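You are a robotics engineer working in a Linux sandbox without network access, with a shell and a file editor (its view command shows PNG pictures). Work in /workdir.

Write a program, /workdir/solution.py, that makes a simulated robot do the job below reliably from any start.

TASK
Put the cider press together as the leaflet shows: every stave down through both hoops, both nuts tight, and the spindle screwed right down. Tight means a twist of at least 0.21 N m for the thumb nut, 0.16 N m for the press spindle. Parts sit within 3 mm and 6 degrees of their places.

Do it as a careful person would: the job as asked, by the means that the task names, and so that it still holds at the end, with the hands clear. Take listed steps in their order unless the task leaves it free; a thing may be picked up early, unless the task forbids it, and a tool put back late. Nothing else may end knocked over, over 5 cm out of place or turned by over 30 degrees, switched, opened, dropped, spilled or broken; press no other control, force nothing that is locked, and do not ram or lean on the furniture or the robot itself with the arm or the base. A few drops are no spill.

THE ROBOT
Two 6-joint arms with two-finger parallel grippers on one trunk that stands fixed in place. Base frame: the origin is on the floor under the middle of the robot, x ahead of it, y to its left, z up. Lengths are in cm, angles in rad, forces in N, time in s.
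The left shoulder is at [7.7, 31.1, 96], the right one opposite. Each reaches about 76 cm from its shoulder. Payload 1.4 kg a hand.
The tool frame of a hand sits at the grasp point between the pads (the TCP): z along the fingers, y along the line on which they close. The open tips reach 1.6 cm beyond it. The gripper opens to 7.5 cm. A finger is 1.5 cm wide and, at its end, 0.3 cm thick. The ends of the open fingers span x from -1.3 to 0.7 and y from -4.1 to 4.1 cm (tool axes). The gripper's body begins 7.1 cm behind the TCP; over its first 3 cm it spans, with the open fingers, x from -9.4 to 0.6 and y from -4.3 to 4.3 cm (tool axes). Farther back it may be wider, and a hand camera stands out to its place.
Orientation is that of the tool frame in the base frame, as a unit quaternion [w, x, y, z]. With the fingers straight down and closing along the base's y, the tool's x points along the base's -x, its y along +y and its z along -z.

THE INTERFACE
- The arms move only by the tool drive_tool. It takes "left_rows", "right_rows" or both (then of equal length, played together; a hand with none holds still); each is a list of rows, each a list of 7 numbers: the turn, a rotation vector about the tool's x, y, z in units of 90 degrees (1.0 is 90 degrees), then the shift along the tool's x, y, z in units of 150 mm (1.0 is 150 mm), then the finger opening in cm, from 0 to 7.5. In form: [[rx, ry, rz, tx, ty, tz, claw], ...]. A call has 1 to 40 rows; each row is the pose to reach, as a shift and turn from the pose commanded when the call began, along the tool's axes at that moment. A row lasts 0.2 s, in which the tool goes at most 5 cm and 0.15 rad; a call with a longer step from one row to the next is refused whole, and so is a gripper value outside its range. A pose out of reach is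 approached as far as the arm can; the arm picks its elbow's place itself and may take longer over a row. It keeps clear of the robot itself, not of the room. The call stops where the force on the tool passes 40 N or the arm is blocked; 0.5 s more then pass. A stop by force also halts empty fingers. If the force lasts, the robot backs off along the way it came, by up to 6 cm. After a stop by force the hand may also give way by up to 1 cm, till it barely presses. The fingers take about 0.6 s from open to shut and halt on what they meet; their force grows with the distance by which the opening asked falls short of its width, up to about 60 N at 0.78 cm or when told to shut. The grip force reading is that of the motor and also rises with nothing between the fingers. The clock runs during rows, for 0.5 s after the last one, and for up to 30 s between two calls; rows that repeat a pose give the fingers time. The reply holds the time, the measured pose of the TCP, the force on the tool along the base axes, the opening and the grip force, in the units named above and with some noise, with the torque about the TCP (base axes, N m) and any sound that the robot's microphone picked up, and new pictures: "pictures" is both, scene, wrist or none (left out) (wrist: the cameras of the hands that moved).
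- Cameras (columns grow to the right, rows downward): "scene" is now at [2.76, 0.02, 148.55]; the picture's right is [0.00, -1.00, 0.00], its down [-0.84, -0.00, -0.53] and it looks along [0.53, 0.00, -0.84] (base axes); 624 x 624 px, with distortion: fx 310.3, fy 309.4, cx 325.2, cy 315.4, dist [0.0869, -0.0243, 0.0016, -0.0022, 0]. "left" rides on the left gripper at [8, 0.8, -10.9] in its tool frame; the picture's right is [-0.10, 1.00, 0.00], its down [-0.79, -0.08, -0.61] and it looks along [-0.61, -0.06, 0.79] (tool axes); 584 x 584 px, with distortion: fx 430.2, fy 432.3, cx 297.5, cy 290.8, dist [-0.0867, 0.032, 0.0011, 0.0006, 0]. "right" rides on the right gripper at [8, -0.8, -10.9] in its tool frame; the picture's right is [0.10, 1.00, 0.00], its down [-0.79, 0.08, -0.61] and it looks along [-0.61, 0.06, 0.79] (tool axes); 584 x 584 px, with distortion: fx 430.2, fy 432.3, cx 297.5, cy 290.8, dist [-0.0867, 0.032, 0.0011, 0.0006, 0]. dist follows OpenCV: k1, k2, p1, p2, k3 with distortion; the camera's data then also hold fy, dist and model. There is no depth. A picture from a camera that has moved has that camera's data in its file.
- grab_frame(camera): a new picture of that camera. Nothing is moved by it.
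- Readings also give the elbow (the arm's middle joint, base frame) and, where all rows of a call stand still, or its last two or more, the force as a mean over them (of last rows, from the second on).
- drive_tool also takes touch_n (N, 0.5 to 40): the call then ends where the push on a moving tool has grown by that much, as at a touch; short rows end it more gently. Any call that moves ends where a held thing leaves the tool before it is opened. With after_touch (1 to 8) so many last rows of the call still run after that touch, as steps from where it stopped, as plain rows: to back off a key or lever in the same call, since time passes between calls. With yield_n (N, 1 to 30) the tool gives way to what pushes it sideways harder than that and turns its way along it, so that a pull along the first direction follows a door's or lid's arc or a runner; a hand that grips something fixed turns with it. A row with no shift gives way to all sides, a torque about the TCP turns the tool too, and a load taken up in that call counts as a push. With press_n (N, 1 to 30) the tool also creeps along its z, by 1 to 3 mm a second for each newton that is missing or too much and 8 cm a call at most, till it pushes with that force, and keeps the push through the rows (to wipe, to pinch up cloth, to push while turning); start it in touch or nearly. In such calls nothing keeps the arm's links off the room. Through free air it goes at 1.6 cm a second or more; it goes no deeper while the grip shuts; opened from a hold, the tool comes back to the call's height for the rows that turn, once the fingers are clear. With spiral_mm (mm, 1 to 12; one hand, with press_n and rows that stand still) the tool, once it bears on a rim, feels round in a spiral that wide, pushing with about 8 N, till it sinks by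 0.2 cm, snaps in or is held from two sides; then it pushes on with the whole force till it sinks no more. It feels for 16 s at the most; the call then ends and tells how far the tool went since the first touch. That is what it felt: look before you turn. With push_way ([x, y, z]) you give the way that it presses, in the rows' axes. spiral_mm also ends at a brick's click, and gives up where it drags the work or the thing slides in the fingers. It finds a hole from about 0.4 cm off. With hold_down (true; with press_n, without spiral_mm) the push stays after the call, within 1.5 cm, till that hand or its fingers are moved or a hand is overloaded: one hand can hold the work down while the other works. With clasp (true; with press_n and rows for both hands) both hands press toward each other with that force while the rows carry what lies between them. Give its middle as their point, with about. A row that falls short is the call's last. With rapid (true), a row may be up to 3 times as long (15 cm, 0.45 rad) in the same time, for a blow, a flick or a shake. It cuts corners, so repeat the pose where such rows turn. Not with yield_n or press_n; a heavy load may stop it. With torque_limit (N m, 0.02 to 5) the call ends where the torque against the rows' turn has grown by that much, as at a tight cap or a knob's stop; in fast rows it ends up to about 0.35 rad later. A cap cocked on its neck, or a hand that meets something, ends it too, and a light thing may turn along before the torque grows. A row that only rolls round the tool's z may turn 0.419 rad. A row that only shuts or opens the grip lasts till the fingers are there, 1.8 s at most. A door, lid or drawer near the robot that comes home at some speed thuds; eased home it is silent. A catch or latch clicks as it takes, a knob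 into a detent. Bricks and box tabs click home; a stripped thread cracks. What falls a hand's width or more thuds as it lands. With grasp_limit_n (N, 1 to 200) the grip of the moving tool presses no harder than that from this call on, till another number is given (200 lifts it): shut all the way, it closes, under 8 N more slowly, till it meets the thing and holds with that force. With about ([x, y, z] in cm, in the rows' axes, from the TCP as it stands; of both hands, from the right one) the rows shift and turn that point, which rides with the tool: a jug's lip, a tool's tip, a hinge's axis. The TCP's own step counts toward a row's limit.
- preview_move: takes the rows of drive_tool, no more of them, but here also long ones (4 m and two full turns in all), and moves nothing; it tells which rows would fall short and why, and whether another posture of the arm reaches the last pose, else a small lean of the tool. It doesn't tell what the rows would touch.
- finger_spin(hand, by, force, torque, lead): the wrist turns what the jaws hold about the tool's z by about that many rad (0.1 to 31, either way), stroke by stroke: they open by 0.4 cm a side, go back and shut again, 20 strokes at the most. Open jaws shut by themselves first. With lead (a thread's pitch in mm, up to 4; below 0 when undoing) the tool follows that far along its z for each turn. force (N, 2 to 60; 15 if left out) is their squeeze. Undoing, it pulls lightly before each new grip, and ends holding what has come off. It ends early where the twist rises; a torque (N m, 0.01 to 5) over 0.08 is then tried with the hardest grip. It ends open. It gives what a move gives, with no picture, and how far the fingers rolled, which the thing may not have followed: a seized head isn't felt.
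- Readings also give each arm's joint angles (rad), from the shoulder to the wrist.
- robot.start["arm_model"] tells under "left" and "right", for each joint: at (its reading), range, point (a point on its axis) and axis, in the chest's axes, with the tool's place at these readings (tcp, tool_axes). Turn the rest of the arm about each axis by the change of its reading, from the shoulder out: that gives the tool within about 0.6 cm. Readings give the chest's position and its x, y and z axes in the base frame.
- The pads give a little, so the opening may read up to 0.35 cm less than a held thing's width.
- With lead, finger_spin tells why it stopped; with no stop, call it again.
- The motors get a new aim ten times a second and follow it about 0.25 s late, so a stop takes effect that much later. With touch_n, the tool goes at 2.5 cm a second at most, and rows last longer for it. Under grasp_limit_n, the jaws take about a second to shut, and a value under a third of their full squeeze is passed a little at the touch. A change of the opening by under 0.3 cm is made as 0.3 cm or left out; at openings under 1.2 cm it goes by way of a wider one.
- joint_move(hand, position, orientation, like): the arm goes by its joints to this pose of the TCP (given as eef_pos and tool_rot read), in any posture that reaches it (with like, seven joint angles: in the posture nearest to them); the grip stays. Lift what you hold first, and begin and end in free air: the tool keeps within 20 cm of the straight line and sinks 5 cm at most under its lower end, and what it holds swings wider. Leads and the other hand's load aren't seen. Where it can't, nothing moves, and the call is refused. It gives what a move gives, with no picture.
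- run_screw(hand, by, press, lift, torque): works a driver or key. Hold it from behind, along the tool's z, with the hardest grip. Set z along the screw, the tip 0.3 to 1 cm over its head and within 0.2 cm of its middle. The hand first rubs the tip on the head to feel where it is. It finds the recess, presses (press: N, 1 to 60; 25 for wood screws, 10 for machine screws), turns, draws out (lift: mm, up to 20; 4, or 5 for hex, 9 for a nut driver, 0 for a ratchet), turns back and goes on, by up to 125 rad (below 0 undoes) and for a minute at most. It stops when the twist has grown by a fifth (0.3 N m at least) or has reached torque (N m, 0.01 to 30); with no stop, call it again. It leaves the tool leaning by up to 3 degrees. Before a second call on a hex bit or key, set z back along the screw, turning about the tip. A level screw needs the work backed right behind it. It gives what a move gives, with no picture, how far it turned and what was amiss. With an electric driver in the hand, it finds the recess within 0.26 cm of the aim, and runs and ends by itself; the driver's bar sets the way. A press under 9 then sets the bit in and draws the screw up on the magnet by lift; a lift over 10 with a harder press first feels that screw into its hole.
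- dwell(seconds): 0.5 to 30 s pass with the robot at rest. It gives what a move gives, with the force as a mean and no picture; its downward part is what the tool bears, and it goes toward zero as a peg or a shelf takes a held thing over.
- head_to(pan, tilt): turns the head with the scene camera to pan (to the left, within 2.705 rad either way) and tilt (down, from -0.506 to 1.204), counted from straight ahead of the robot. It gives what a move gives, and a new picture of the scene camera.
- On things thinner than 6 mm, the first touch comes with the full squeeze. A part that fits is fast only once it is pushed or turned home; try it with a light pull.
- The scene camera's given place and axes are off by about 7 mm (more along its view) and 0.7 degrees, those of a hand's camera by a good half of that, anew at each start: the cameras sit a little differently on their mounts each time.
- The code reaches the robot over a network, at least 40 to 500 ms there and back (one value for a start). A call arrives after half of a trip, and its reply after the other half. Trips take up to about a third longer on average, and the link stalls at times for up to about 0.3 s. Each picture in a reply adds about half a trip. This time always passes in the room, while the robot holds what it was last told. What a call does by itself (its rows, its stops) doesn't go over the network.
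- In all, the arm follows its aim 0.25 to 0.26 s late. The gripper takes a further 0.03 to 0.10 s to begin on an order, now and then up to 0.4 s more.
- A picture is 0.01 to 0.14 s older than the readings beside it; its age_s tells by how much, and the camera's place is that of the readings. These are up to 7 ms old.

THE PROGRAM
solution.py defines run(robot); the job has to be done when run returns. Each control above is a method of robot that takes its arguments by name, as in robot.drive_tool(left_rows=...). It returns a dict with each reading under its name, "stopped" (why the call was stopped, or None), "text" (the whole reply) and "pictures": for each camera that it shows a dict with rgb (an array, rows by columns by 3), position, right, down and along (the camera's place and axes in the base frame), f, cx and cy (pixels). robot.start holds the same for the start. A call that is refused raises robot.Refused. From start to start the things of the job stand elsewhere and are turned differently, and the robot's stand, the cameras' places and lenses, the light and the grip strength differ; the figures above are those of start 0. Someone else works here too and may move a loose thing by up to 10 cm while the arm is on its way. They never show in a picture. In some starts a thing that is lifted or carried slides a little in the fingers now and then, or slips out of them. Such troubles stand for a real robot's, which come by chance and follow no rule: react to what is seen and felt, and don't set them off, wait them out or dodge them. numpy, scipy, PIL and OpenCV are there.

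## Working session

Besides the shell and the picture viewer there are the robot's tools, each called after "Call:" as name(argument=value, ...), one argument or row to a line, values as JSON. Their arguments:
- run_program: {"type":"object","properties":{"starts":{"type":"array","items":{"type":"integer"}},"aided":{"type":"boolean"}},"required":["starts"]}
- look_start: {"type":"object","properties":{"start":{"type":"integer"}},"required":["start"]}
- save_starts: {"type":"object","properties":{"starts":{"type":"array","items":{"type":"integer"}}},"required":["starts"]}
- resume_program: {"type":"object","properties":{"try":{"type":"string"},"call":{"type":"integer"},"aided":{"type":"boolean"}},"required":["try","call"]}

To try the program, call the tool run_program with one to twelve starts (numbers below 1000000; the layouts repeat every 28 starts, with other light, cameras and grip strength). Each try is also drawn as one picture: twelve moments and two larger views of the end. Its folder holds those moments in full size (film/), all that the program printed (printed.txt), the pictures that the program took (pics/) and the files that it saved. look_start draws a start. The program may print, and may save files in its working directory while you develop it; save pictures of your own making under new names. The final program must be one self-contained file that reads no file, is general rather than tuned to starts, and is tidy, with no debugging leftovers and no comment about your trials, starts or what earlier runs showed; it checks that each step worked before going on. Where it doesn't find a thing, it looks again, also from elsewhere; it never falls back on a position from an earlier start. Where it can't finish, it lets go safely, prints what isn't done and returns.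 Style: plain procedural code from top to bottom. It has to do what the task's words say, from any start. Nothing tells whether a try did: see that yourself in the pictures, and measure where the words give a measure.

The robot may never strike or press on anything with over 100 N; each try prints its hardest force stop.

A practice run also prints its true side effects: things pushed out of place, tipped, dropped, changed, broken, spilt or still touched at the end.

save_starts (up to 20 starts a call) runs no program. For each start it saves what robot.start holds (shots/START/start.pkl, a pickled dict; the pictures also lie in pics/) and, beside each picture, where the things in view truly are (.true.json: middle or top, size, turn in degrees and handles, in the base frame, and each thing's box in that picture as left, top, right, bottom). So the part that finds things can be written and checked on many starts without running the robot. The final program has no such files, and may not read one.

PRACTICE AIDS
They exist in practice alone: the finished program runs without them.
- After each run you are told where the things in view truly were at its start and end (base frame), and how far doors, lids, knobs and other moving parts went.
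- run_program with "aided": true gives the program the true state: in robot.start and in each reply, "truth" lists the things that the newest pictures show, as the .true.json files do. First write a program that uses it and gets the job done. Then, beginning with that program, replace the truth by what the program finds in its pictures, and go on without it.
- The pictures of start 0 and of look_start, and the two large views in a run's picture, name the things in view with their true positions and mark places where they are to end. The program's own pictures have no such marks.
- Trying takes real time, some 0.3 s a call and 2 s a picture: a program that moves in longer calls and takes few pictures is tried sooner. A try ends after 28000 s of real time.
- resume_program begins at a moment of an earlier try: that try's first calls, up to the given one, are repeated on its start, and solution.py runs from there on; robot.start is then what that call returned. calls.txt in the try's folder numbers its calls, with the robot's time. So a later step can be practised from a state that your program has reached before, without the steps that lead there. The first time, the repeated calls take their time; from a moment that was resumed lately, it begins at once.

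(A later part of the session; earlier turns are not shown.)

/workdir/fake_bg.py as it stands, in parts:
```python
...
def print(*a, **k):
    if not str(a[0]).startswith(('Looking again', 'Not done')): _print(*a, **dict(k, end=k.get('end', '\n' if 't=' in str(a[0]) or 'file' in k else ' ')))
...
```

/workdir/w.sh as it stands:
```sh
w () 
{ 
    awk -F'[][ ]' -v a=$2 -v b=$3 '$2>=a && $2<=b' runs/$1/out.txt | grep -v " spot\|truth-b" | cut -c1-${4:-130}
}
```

View /workdir/v/a.png

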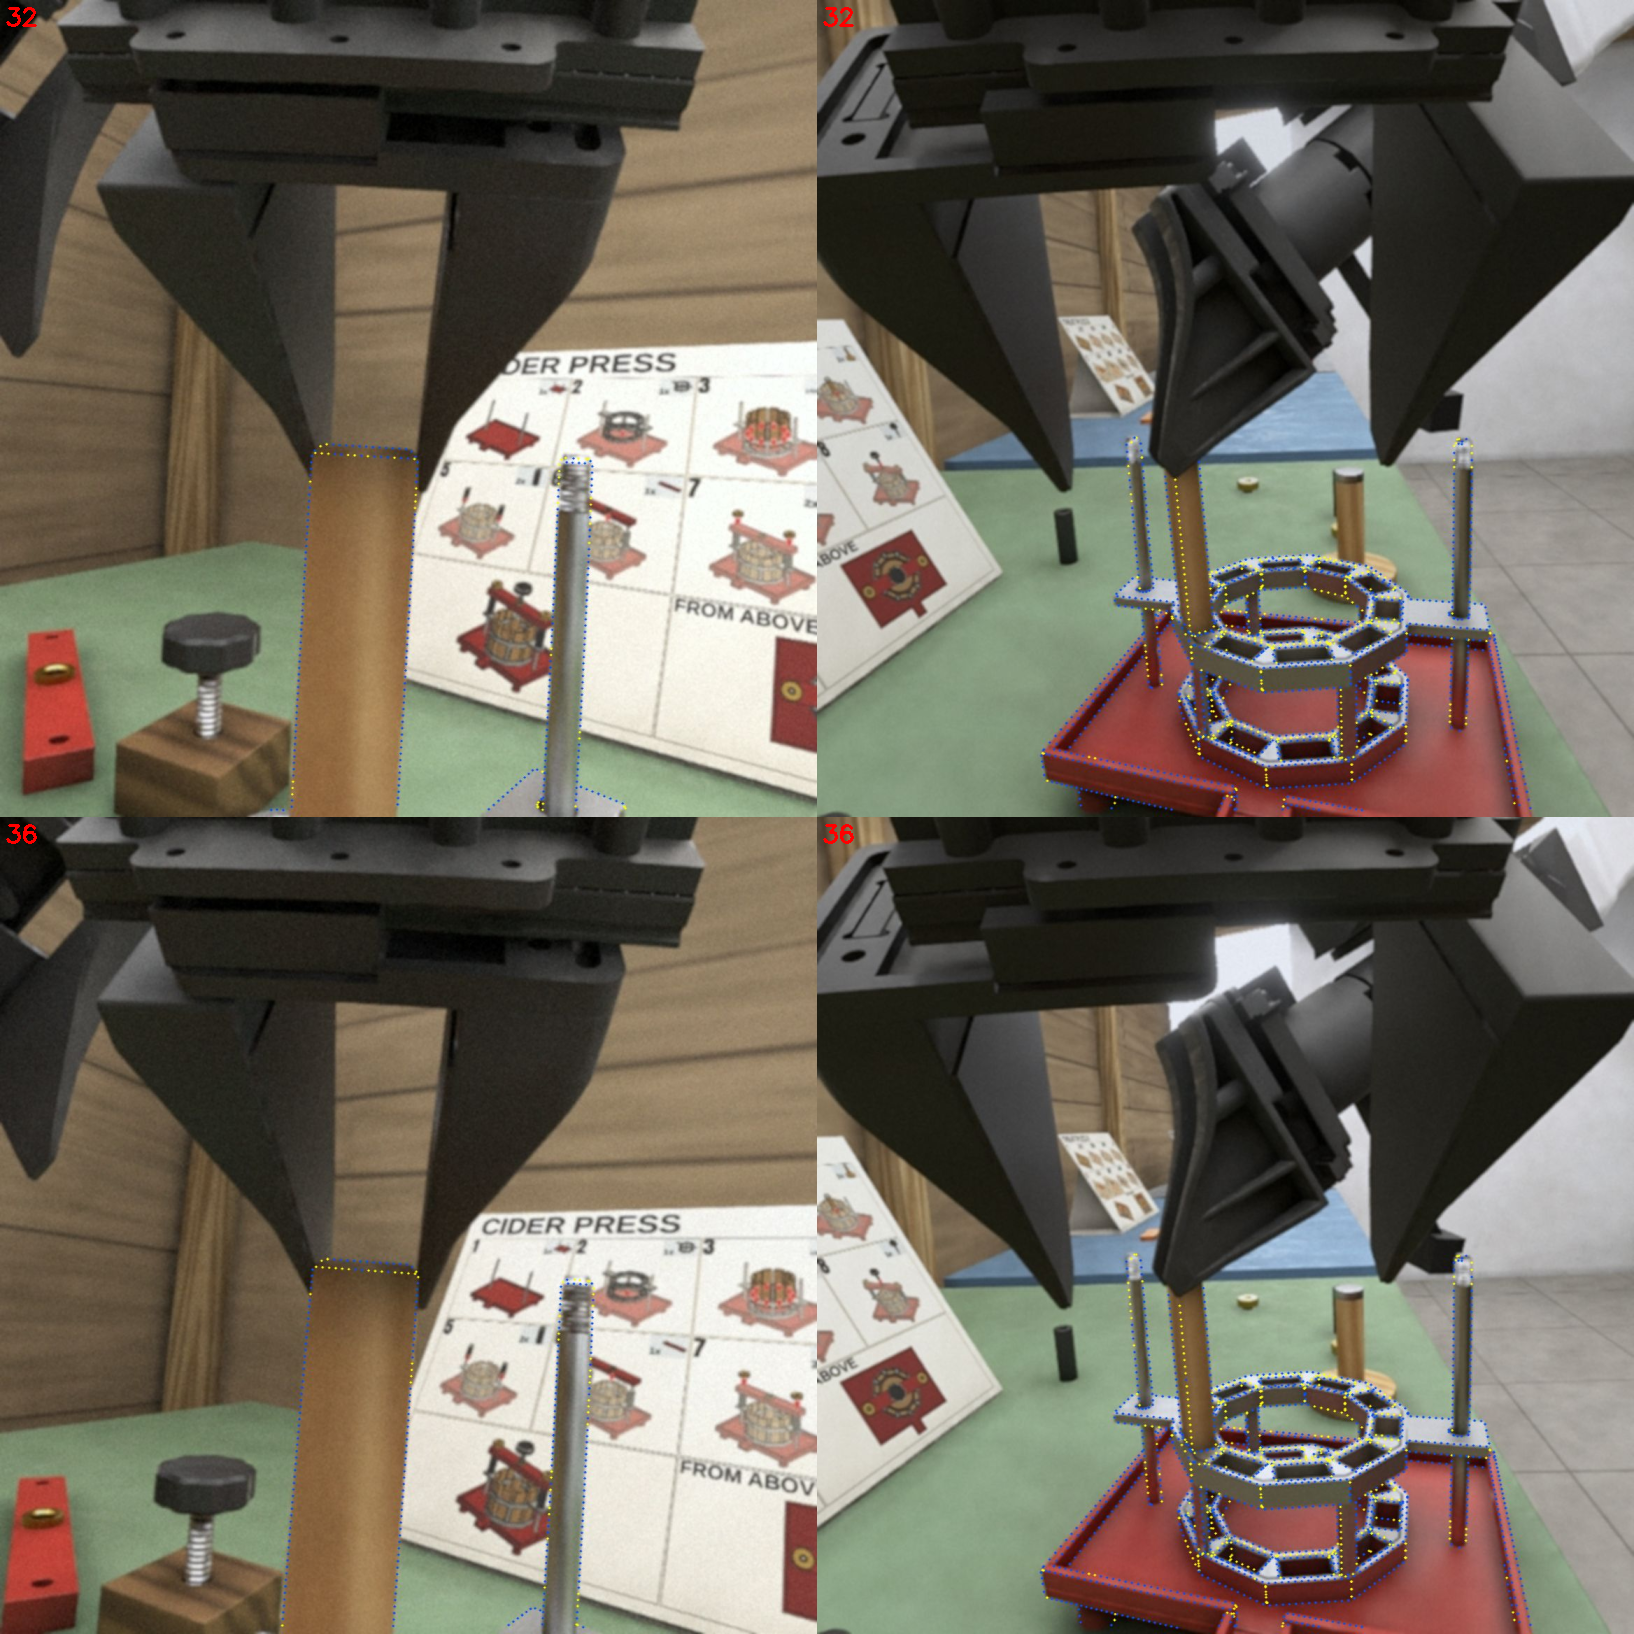

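```bash
cd /workdir; source w.sh; w 038_start381 165 190 170 | head -24; cat runs/03[5-8]_start*/out.txt | grep "\] in stave" | tr -d '()' | awk '$6>5.6{print $5, $6}' | sort -k2 -n | tr '\n' ';' | cut -c1-900; echo; cat runs/03[5-8]_start*/out.txt | grep -c "\] in stave"; grep -n "HOOP_TOP" p/02_shapes.py | head -2 | cut -c1-200
```

```text
[167 306]   see41 r sta:143/0.62 lea:139/0.53 pan:178/0.48 hoo:292/0.63 plu:64/0.55 sle:39/0.51 |u|=2.9
[171 312]   see42 r sta:113/0.64 pan:290/0.41 hoo:560/0.66 plu:115/0.54 |u|=3.6
[171 312] PLAN stave right 0.67 1.20 0.00 52.53
[173 318]   see43 r sta:16/0.31 pan:550/0.45 hoo:606/0.47 plu:160/0.36 |u|=2.4
[173 318]   see44 r sta:15/0.37 pan:550/0.45 hoo:606/0.47 plu:160/0.36 |u|=2.4
[175 320]   see45 r sta:0/0.00 pan:522/0.43 hoo:104/0.56 plu:178/0.45 |u|=2.6
[175 320]   see46 r sta:0/0.00 pan:522/0.43 hoo:104/0.56 plu:178/0.45 |u|=2.6
[175 320]   see47 r sta:0/0.00 pan:522/0.43 hoo:104/0.56 plu:178/0.45 |u|=2.6
[178 326]   see48 r lea:98/0.36 pan:545/0.46 rac:41/0.61 sta:14/0.20 sta:19/0.42 sta:19/0.22 sta:17/0.22 sta:6/0.21 sta:17/0.29 sta:1/0.00 hoo:1311/0.52 plu:102/0.60 blo:
[181 334]   see49 r lea:128/0.55 pan:250/0.47 hoo:1480/0.56 plu:172/0.60 sle:46/0.66 sle:36/0.55 nut:54/0.57 nut:29/0.38 |u|=2.4
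[181 334]   VIEWS 3 stave (right right) ()
[181 334]   see50 r sta:107/0.54 lea:128/0.57 pan:250/0.47 hoo:1480/0.56 plu:172/0.60 sle:46/0.66 sle:36/0.54 nut:54/0.57 nut:29/0.38 |u|=1.5
[181 334] PLAN stave right 0.56 1.20 0.00 57.51
[183 345]   see51 r sta:0/0.00 pan:571/0.43 hoo:446/0.48 plu:135/0.41 |u|=2.1
[183 345]   see52 r sta:0/0.00 pan:571/0.43 hoo:446/0.48 plu:135/0.41 |u|=2.1
[183 345]   see53 r sta:0/0.00 pan:571/0.43 hoo:446/0.48 plu:135/0.41 |u|=2.1
[185 348]   see54 r lea:36/0.58 pan:475/0.49 rac:17/0.38 sta:43/0.31 sta:47/0.36 sta:33/0.32 sta:31/0.24 sta:14/0.22 sta:29/0.31 sta:28/0.28 hoo:1209/0.51 bea:68/0.52 plu
[187 352]   see55 r lea:141/0.42 pan:368/0.40 hoo:1205/0.53 plu:195/0.55 blo:12/0.33 sle:22/0.53 nut:17/0.34 |u|=1.8
[187 352]   VIEWS 4 stave (right right) ()
[187 352]   see56 r sta:98/0.62 lea:141/0.43 pan:367/0.40 hoo:1205/0.53 plu:195/0.55 blo:12/0.33 sle:22/0.52 nut:17/0.33 |u|=1.3
[187 352] PLAN stave right 0.43 1.20 0.00 55.01
[189 362]   see57 r sta:0/0.00 pan:558/0.44 hoo:532/0.50 plu:211/0.37 |u|=2.6
[189 362]   see58 r sta:0/0.00 pan:558/0.44 hoo:532/0.50 plu:211/0.37 |u|=2.6
[189 362]   see59 r sta:0/0.00 pan:558/0.44 hoo:532/0.50 plu:211/0.37 |u|=2.6
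0.08 5.62;0.04 5.63;0.06 5.65;0.05 5.66;0.05 5.71;0.29 5.82;0.03 5.86;0.08 5.87;0.11 5.87;0.19 5.87;0.05 5.88;0.05 5.88;0.10 5.88;0.11 5.88;0.14 5.88;0.14 5.88;0.17 5.88;0.03 5.89;0.03 5.89;0.04 5.89;0.06 5.89;0.08 5.89;0.08 5.89;0.10 5.89;0.10 5.89;0.11 5.89;0.14 5.89;0.17 5.89;0.02 5.90;0.02 5.90;0.03 5.90;0.04 5.90;0.05 5.90;0.05 5.90;0.05 5.90;0.07 5.90;0.08 5.90;0.09 5.90;0.09 5.90;0.09 5.90;0.10 5.90;0.10 5.90;0.10 5.90;0.12 5.90;0.15 5.90;0.30 5.90;0.05 5.91;0.05 5.91;0.06 5.91;0.07 5.91;0.07 5.91;0.08 5.91;0.10 5.91;0.10 5.91;0.10 5.91;0.11 5.91;0.13 5.91;0.13 5.91;0.15 5.91;0.04 5.92;0.06 5.92;0.08 5.92;0.08 5.92;0.10 5.92;0.10 5.92;0.11 5.92;0.13 5.92;0.14 5.92;0.16 5.92;0.17 5.92;0.04 5.93;0.05 5.93;0.06 5.93;0.08 5.93;0.08 5.93;0.08 5.93;0.08 5.93;0.09 5.93;0.10 5.93;0.12 5.93;0.12 5.93;0.12 5.93;0.12 5.93;0.13 5.93;0.14 5.93;0.15 5.93;0.18 5.93;0.05 5.94;0.07 5.94;0.07 5.94;

666
9:ROD, ROD_TOP, FLOOR, HOOP_TOP, SLOT = 8.5, 18., 3., 6.2, 5.
76:    for low, top in ((0, 1.2), (5, HOOP_TOP)):
```

```bash
cd /workdir; source w.sh; w 038_start369 180 210 130 | cut -c1-130 | head -40; sed -n '/^def fits/,/^def lose/p' p/04_belief.py; python - <<'E'
import glob,re,collections
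C=collections.defaultdict(collections.Counter)
for f in glob.glob('/workdir/runs/03[3-8]_start*/out.txt'):
    n=0;k=None
    for l in list(open(f))+['[0 0] PLAN x']:
        p=l.split()
        if len(p)>3 and p[2]=='PLAN':
            if k and n: C[k][str(n)+('' if ok else 'x')]+=1
            k,n,ok=p[3],0,False
        if len(p)>3 and p[2]=='in': n+=1
        if len(p)>3 and p[2]=='SEATED': ok=True
for k in C: print(k,sorted(C[k].items()))
E
```

```text
[180 397] felt stave (0.08 5.13 0.00) (-4.10 3.10 -1.10)
[182 397]   see62 l+r sta:148/0.36 pan:863/0.39 hoo:1984/0.56 sta:89/0.52 sta:107/0.43 |u|=1.2
[182 397]   see63 l+r sta:149/0.37 pan:864/0.39 hoo:1987/0.56 sta:90/0.51 sta:107/0.43 |u|=0.9
[182 397]   see64 l+r sta:150/0.38 pan:864/0.39 hoo:1981/0.56 sta:89/0.52 sta:107/0.43 |u|=0.9
[182 397]   see65 l+r sta:149/0.37 pan:864/0.39 hoo:1986/0.56 sta:90/0.51 sta:107/0.43 |u|=1.0
[182 397] in stave (0.08 5.17 0.01) True
[183 404] down stave (0.12 0.25 0.00) (0.30 0.70 1.20)
[187 407]   see66 l+r sta:83/0.39 pan:878/0.38 hoo:2132/0.54 sta:95/0.56 sta:99/0.40 blo:53/0.50 spi:35/0.57 |u|=2.0
[187 407] SEATED stave True (0.02 0.05 0.00)
[187 407] PLAN stave right 0.75 1.20 0.00 57.60
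[190 419]   see67 r sta:18/0.41 rac:85/0.68 sta:105/0.37 sta:164/0.58 sta:12/0.28 sta:7/0.29 sta:77/0.44 sta:5/0.31 bea:219/0.65 |
[192 421]   see68 r sta:48/0.24 rac:92/0.69 sta:119/0.31 sta:190/0.59 sta:35/0.20 sta:3/0.19 sta:84/0.45 sta:1/0.44 bea:218/0.63 |
[193 424] at grip stave [0.20 0.13 0.33 0.01 -0.02 -0.00] (-3.60 -4.20 -0.20)
[194 425] width 1.09 1.20 4.00 58.00
[199 436] TROUBLE Traceback (most recent call last):
[202 446] TROUBLE Traceback (most recent call last):
[202 446] SNAPSHOT pan call 202 real 1061 cpu 114
[202 446] SNAPSHOT hoop call 202 real 1061 cpu 114
[202 446] slots (-9 -9 -9 -9 -9 -9 -9 -9 -9 -9)
[202 446] PLAN stave left 0.89 1.20 0.00 30.06
[202 446] TROUBLE Traceback (most recent call last):
[205 465] TROUBLE Traceback (most recent call last):
[205 465] SNAPSHOT pan call 205 real 1110 cpu 130
[205 465] SNAPSHOT hoop call 205 real 1110 cpu 130
[205 465] slots (-9 -9 -9 -9 -9 -9 -9 -9 -9 -9)
[205 465] PLAN stave left 0.89 1.20 0.00 30.06
[205 465] TROUBLE Traceback (most recent call last):
[208 484] TROUBLE Traceback (most recent call last):
[208 484] SNAPSHOT pan call 208 real 1154 cpu 146
[208 484] SNAPSHOT hoop call 208 real 1154 cpu 146
[208 484] slots (-9 -9 -9 -9 -9 -9 -9 -9 -9 -9)
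[208 484] PLAN stave left 0.89 1.20 0.00 30.06
def fits(things, least):
    """Tells whether some things, taken together, fitted the pictures in which they were last looked for."""
    points = [thing['points'] for thing in things]
    return least == 0 or sum(points) >= 10 and np.average([thing['worth'] for thing in things], weights=points) >= least


def see(cams, teams, company=()):
    """Fits teams [(things, least worth)], and some company, to fresh pictures, and believes the result if each team fits.

    Each thing's 'points' and 'worth' then tell how much of its outline showed and how well that fitted.
    """
    group = list({id(thing): thing for things, _ in [*teams, (company, 0)] for thing in things}.values())
    for cam in cams:
        cam['T'] = camera_pose(cam)
    H = np.vstack([camera_slopes(cam) for cam in cams] + [thing_slopes(thing) for thing in group])
    blur = np.tile([.015, .015, .015, .0008, .0008, .0008], len(cams) + len(group))
    values, vectors = np.linalg.eigh(H @ COV @ H.T + np.diag(blur ** 2))
    still, arms = bodies_of(others_than(group)), {hand: arm_bodies(hand) for hand in HANDS}

    def rest(cam, T):
        if cam['name'] == 'scene':
            return still + arms['left'] + arms['right']
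        return still + arms[OTHER[cam['name']]] + hand_bodies(cam['name'], T @ inv(MOUNT[cam['name']]))

    crisp = np.array([CRISP.get(thing['kind'], 1) for thing in group])
    u, told, points, worth = match(cams, bodies_of(group), rest, vectors * np.sqrt(values), .26 * crisp)
    worth /= crisp
    for thing, n, w in zip(group, points, worth):
        thing.update(points=n, worth=w)
    trace_see(cams, group, points, worth, u)
    if not all(fits(*team) for team in teams):
        return False
    K = COV @ H.T @ (vectors / np.sqrt(values))
    change = K @ u
    COV[:] -= K @ (np.eye(len(u)) - np.linalg.inv(np.eye(len(u)) + told)) @ K.T
    COV[:] = (COV + COV.T) / 2
    STATE[:] += change[:len(STATE)]
    for thing in THINGS:
        thing['T'] = twisted(thing['T'], change[thing['at']])
    trace_belief(group)
    return True


def see_anew(cams, doubts, teams, company=()):
    """Like see, but allows for things having moved by [(thing, covariance)]."""
    before = COV.copy()
    for thing, cov in doubts:
        doubt(thing, cov)
    seen = see(cams, teams, company)
    if not seen:
        COV[:] = before
    return seen


def fit_mount(cams, start):
    """Finds how a hand's camera sits on its mount, from the open fingers in its pictures."""
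    hand = cams[0]['name']
    bodies = hand_bodies(hand, np.eye(4))
    L = np.vstack([np.sqrt(spread(.35, .004))] * len(cams) + [np.zeros((12, 6))])
    u = match([dict(cam, T=start) for cam in cams], bodies[:2], lambda cam, T: bodies[2:], L)[0]
    MOUNT[hand] = twisted(start, L[:6] @ u)
hoop [('1', 69), ('1x', 1), ('2', 2)]
stave [('1', 540), ('2', 99), ('3', 33), ('4', 15), ('5', 2), ('5x', 20)]
plunger [('1', 67), ('2', 1)]
sleeve [('1', 128), ('2', 6)]
beam [('1', 73), ('2', 3), ('3', 1), ('4', 1)]
nut [('1', 128), ('2', 4), ('5x', 1)]
spindle [('1', 60), ('5', 1), ('5x', 1)]
```

```bash
cd /workdir; cat p/05_moves.py; grep -A12 "^\[199 436\] TROUBLE" runs/038_start369/out.txt | grep -v "^ *[~^]*$" | cut -c1-140; sed -n 193,204p runs/038_start369/calls.txt | cut -c1-160
```

```text
# ---------------------------------------------------------------- keeping clear

ARMS_APART = 5.


def standing(skip=()):
    """All that stands about, as [(prisms, pose)].

    A lost thing may be anywhere near its last place, and ghosts are what a plan has to leave room for.
    """
    things = [(BULK[thing['kind']], thing['T']) for thing in others_than(skip) if not thing['hand']]
    for thing in THINGS:
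        if thing['lost'] and thing['was'] and not thing['on']:
            corners = carried(thing['T'], MODEL[thing['kind']]['points']) - pivot(thing)
            things.append((np.array([[0, 0, -30, corners[:, 2].max(), 0, 0, norm(corners[:, :2]).max() + 5, 99]]), pose(p=pivot(thing))))
    return things + NOW['walls'] + NOW['ghosts'] + [(BULK['trunk'], np.eye(4))]


def obstacles(skip=()):
    return prism_set(standing(skip))


def prism_set(placed):
    prisms = np.vstack([p for p, _ in placed])
    frames = np.array([T @ pose(p=[x, y, (bottom + top) / 2]) for p, T in placed for x, y, bottom, top in p[:, :4]])
    half = np.c_[prisms[:, 4:6] + prisms[:, 6:7], (prisms[:, 3] - prisms[:, 2]) / 2]
    return dict(prisms=prisms, frames=frames, half=half, extent=(np.abs(frames[:, :3, :3]) @ half[..., None])[..., 0])


def gaps(points, radii, room, far=3.):
    """The gap between balls and the nearest prism of room, counted up to far."""
    P, r = points.reshape(-1, 3), np.broadcast_to(radii, points.shape[:-1]).ravel()
    gap = np.full(len(P), far)
    for prism, frame, half, extent in zip(room['prisms'], room['frames'], room['half'], room['extent']):
        near = np.flatnonzero(P[:, 2] - r < frame[2, 3] + extent[2] + far)
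        near = near[(np.abs(P[near, :2] - frame[:2, 3]) < extent[:2] + far + r[near, None]).all(1)]
        if len(near):
            local = np.abs((P[near] - frame[:3, 3]) @ frame[:3, :3])
            out = local[:, :2] - prism[4:6]
            side = norm(np.maximum(out, 0)) + np.minimum(out.max(1), 0) - prism[6]
            out = np.c_[np.maximum(side, -side - prism[7]), local[:, 2] - half[2]]
            gap[near] = np.minimum(gap[near], norm(np.maximum(out, 0)) + np.minimum(out.max(1), 0) - r[near])
    return gap.reshape(points.shape[:-1])


def arm_balls(hand, T, opening):
    """Balls that fill hand, wrist and forearm with the tool at the poses T."""
    balls = BALLS[hand]
    points, wrist, _ = chain(hand, inverse(hand, T))
    own = balls[:, :3] + np.multiply.outer(opening, balls[:, 4:] * EY / 2)
    joint = carried(pose(wrist, points[..., 3, :]), [[-6.3, 0, 0], [-3.5, 0, -6], [0, 0, -7.4]])
    forearm = points[..., 2:3, :] + (points[..., 1:2, :] - points[..., 2:3, :]) * np.linspace(.2, 1, 5)[:, None]
    return np.concatenate([carried(T, own), joint, forearm], -2), np.r_[balls[:, 3], 4, 3.3, 4, [4.2] * 5]


def clearance(hand, T, opening, room, cargo=None, partner=None):
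    """The least gap that the arm, and points that it carries, keep with the tool at the poses T."""
    points, radii = arm_balls(hand, T, opening)
    if cargo is not None:
        points, radii = np.concatenate([points, carried(T, cargo)], -2), np.r_[radii, np.zeros(len(cargo))]
    gap = np.minimum(gaps(points, radii, room), points[..., 2] - radii - TABLE).min(-1)
    if partner is not None:
        theirs, sizes = partner
        coarse = (radii > .9) | (np.arange(len(radii)) % 4 == 0)
        points, radii = points[..., coarse, :], radii[coarse]
        apart = norm(points)[..., None] ** 2 + norm(theirs) ** 2 - 2 * points @ theirs.T
        gap = np.minimum(gap, (np.sqrt(np.maximum(apart, 0)) - radii[:, None] - sizes).min((-1, -2)) - ARMS_APART)
    return gap


def cargo_of(hand):
    thing = held(hand)
    return carried(thing['T'], SKIN[thing['kind']]) if thing else None


def as_partner(hand, poses=None):
    """Balls that fill an arm where it is, or at each of some poses."""
    poses = tool(hand)[None] if poses is None else poses
    points, radii = arm_balls(hand, poses, width(hand))
    coarse = (radii > .9) | (np.arange(len(radii)) % 4 == 0)
    points, radii = points[:, coarse].reshape(-1, 3), np.tile(radii[coarse], len(poses))
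    if held(hand):
        cargo = carried(poses, cargo_of(hand)).reshape(-1, 3)
        points, radii = np.vstack([points, cargo]), np.r_[radii, np.zeros(len(cargo))]
    return points, radii


def route(hand, goal, opening):
    """Tool poses between which the arm gets to goal by its joints without touching anything, or None."""
    start, room, cargo, partner = tool(hand), obstacles(), cargo_of(hand), as_partner(OTHER[hand])
    ends = np.array([start, goal])
    near_ends = np.minimum(clearance(hand, ends, opening, room, cargo, partner), 1.5) - .15
    vias = [raised(backed(T, back), up) for T in ends for back, up in ((0, 3), (0, 7), (0, 12), (0, 17), (5, 0), (5, 5), (10, 4), (7, 11))]
    middle = inverse(hand, ends)[:, 0]
    for count in (12, 60):
        towards = RANDOM.uniform(middle.min() - .3, middle.max() + .3, count)
        places = SHOULDER[hand] + turn(UP, towards)[:, :, 0] * RANDOM.uniform(26, 56, (count, 1)) + UP * RANDOM.uniform(2, 20, (count, 1))
        extra = pose(leaning(towards + RANDOM.normal(0, .5, count), RANDOM.uniform(.5, 1.3, count)), places)
        nodes = np.concatenate([np.array(vias), extra])
        nodes = nodes[ease(hand, nodes) > .03]
        nodes = np.concatenate([ends, nodes[clearance(hand, nodes, opening, room, cargo, partner) > 1.5]])
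        q = inverse(hand, nodes)
        cost = norm((q[:, None] - q) * [45, 35, 30, 22, 22, 22]) + 4
        free = set()
        while True:
            before = dijkstra(cost, indices=0, return_predecessors=True)[1]
            if before[1] < 0:
                break
            path = [1]
            while path[0]:
                path.insert(0, before[path[0]])
            for a, b in zip(path, path[1:]):
                if (a, b) not in free:
                    T = forward(hand, np.linspace(q[a], q[b], int(cost[a, b] / 1.5)))
                    away = norm(T[:, None, :3, 3] - ends[:, :3, 3])
                    if (clearance(hand, T, opening, room, cargo, partner) < np.minimum((near_ends + .2 * away).min(1), 1.5)).any():
                        cost[a, b] = cost[b, a] = 0
                        break
                    free.add((a, b))
            else:
                return nodes[path]
    return None


# ---------------------------------------------------------------- moving

def paced(at, step, angle=.13):
    """Poses at(0..1), a row apart, that start and end gently."""
    for n in range(1, 400):
        speed = np.minimum(np.minimum(np.arange(n), np.arange(n)[::-1]) + 1, 3)
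        T = at(np.r_[0, np.cumsum(speed) / speed.sum()])
        turns = norm(rotvec(T[1:, :3, :3] @ np.swapaxes(T[:-1, :3, :3], 1, 2)))
        if norm(np.diff(T[:, :3, 3], axis=0)).max() <= step and turns.max() <= angle:
            return list(T[1:])


def straight(A, B, step=1.5):
    return paced(lambda s: twisted(A, np.outer(s, twist_to(A, B))), step)


def rows_for(hand, commands, opening):
    D = inv(NOW['command'][hand]) @ commands
    return np.c_[rotvec(D[:, :3, :3]) / (np.pi / 2), D[:, :3, 3] / 15, np.full(len(D), opening)].tolist()


def play(commands, free=True, **options):
    """Plays commanded poses {hand: poses}. Returns why the robot stopped on the way, if it did."""
    for k in range(0, max(len(T) for T in commands.values()), 40):
        rows = {hand + '_rows': rows_for(hand, T[k:k + 40], NOW['opening'][hand]) for hand, T in commands.items()}
        reply = NOW['robot'].drive_tool(**rows, **options)
        take_readings(reply)
        stopped = reply['stopped'] or next((key for key in reply if 'out of reach' in key), None)
        for hand, T in commands.items():
            last = T[k:k + 40][-1]
            NOW['calm'][hand] = 0 if stopped else NOW['calm'][hand] + free
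            trust = 1 if stopped else free * max(1 / (NOW['calm'][hand] + 1), .12)
            NOW['command'][hand] = twisted(last, trust * twist_to(last, NOW['reading'][hand]))
        trace_play(commands, reply, stopped, options)
        check_loads()
        if stopped:
            return stopped
    return None


def small_steps(hand, commands, angle=.147):
    """Fills in commands wherever the step from the one before is too long for a row."""
    T = np.concatenate([NOW['command'][hand][None], commands])
    return np.array([row for A, B in zip(T, T[1:]) for row in paced(lambda s: twisted(A, np.outer(s, twist_to(A, B))), 4.8, angle)])


def commands_for(hand, poses, angle=.147):
    """The commands that truly bring the tool to poses."""
    return small_steps(hand, forward(hand, angles_for(hand, np.array(poses))), angle)


def aimed(hand):
    """Where the tool would truly be if it were just where it was told to go."""
    return tool(hand) @ inv(NOW['reading'][hand]) @ NOW['command'][hand]


def glide(hand, goal, step=1.5, **options):
    """Moves the tool in a straight line."""
    return play({hand: commands_for(hand, straight(aimed(hand), goal, step) + [goal])}, **options)


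def set_jaws(hand, opening, **options):
    NOW['opening'][hand] = opening
    return play({hand: np.array([NOW['command'][hand]] * 2)}, free=False, **options)


def withdraw(hand):
    """Takes the fingers away from what is between or beside them."""
    start, room = aimed(hand), obstacles()
    ways = np.array([backed(start, 4.5), raised(backed(start, 2.5), 2.5), raised(start, 4.5), backed(start, 3.)])
    steps = np.array([twisted(start, np.outer([.2, .4, .7, 1], twist_to(start, T))) for T in ways])
    gap = clearance(hand, steps, width(hand), room, partner=as_partner(OTHER[hand]))
    worth = np.interp(gap.min(1), [-3, -.4, .25], [-40, -1.6, 1]) + .2 * np.minimum(gap[:, -1], 1.5)
    worth += 200 * np.minimum(ease(hand, steps).min(1) - .02, 0)
    if ease(hand, ways[worth.argmax()]) > -.02:
        glide(hand, ways[worth.argmax()], 1.)


def park_poses(hand):
    towards, out, high = grid(SIDE[hand] * np.array([.95, .6, .2, -.3]), [30, 25], [6, 12])
    return pose(leaning(towards, .45), SHOULDER[hand] + turn(UP, towards)[:, :, 0] * out[:, None] + UP * high[:, None])


def make_way(hand, partner):
    """Parks an arm if it is near balls that the other one is going to fill."""
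    room, opening = obstacles(), width(hand)
    if clearance(hand, tool(hand), opening, room, partner=partner) >= min(clearance(hand, tool(hand), opening, room), 1.5):
        return
    poses = park_poses(hand)
    poses = poses[(ease(hand, poses) > .05) & (clearance(hand, poses, opening, room, partner=partner) > 1.5)]
    if not any(travel(hand, T, ask=False) for T in poses):
        raise RuntimeError('the arms are in each other\'s way')


def travel(hand, goal, opening=None, then=(), ask=True):
    """Takes the tool to goal round all obstacles, with room for the poses that it will then take. Tells whether it got there."""
    opening = NOW['opening'][hand] if opening is None else opening
    widest = width(hand) if held(hand) else max(opening, width(hand))
    if ease(hand, goal) < 0:
        return False
    if not held(hand) and clearance(hand, tool(hand), widest, obstacles()) < .3:
        withdraw(hand)
    if ask:
        make_way(OTHER[hand], as_partner(hand, np.array([goal, *then])))
    path = route(hand, goal, widest)
    if path is None and ask and travel(OTHER[hand], park_poses(OTHER[hand])[0], ask=False):
        path = route(hand, goal, widest)
    if path is None:
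        return False
    q = inverse(hand, path)
    poses = [T for a, b in zip(q, q[1:]) for T in paced(lambda s: forward(hand, a + np.outer(s, b - a)), 3.5 if held(hand) else 4.4)]
    NOW['opening'][hand] = opening
    commands = np.concatenate([NOW['command'][hand][None], commands_for(hand, poses + [goal])])
    if stopped := play({hand: commands[1:]}):
        reached = norm(commands[:, :3, 3] - NOW['reading'][hand][:3, 3]).argmin()
        play({hand: small_steps(hand, commands[:max(reached, 1)][:-6:-1])})
    return not stopped


def park():
    """Takes both hands up and aside."""
    for hand in HANDS:
        poses = park_poses(hand)
        if norm(twist_to(poses[0], tool(hand))) > 1:
            any(travel(hand, T, None if held(hand) else 7.5, ask=False) for T in poses)
[199 436] TROUBLE Traceback (most recent call last):
  File "solution.py", line 2473, in worked
    step(*arguments)
  File "solution.py", line 2449, in assemble
    build(seats)
  File "solution.py", line 2428, in build
    fill(kind, hardest_first(seats[kind]) if kind == 'stave' else seats[kind])
  File "solution.py", line 2112, in fill
    seat_part(thing, plan, seat)
193 423.9 s drive_tool
194 425.2 s drive_tool
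195 427.2 s drive_tool
196 428.9 s drive_tool
197 432.1 s drive_tool
198 434.2 s drive_tool
199 436.4 s drive_tool
200 441.5 s drive_tool
201 443.6 s drive_tool
202 445.8 s drive_tool
203 460.6 s drive_tool
204 462.9 s drive_tool
```

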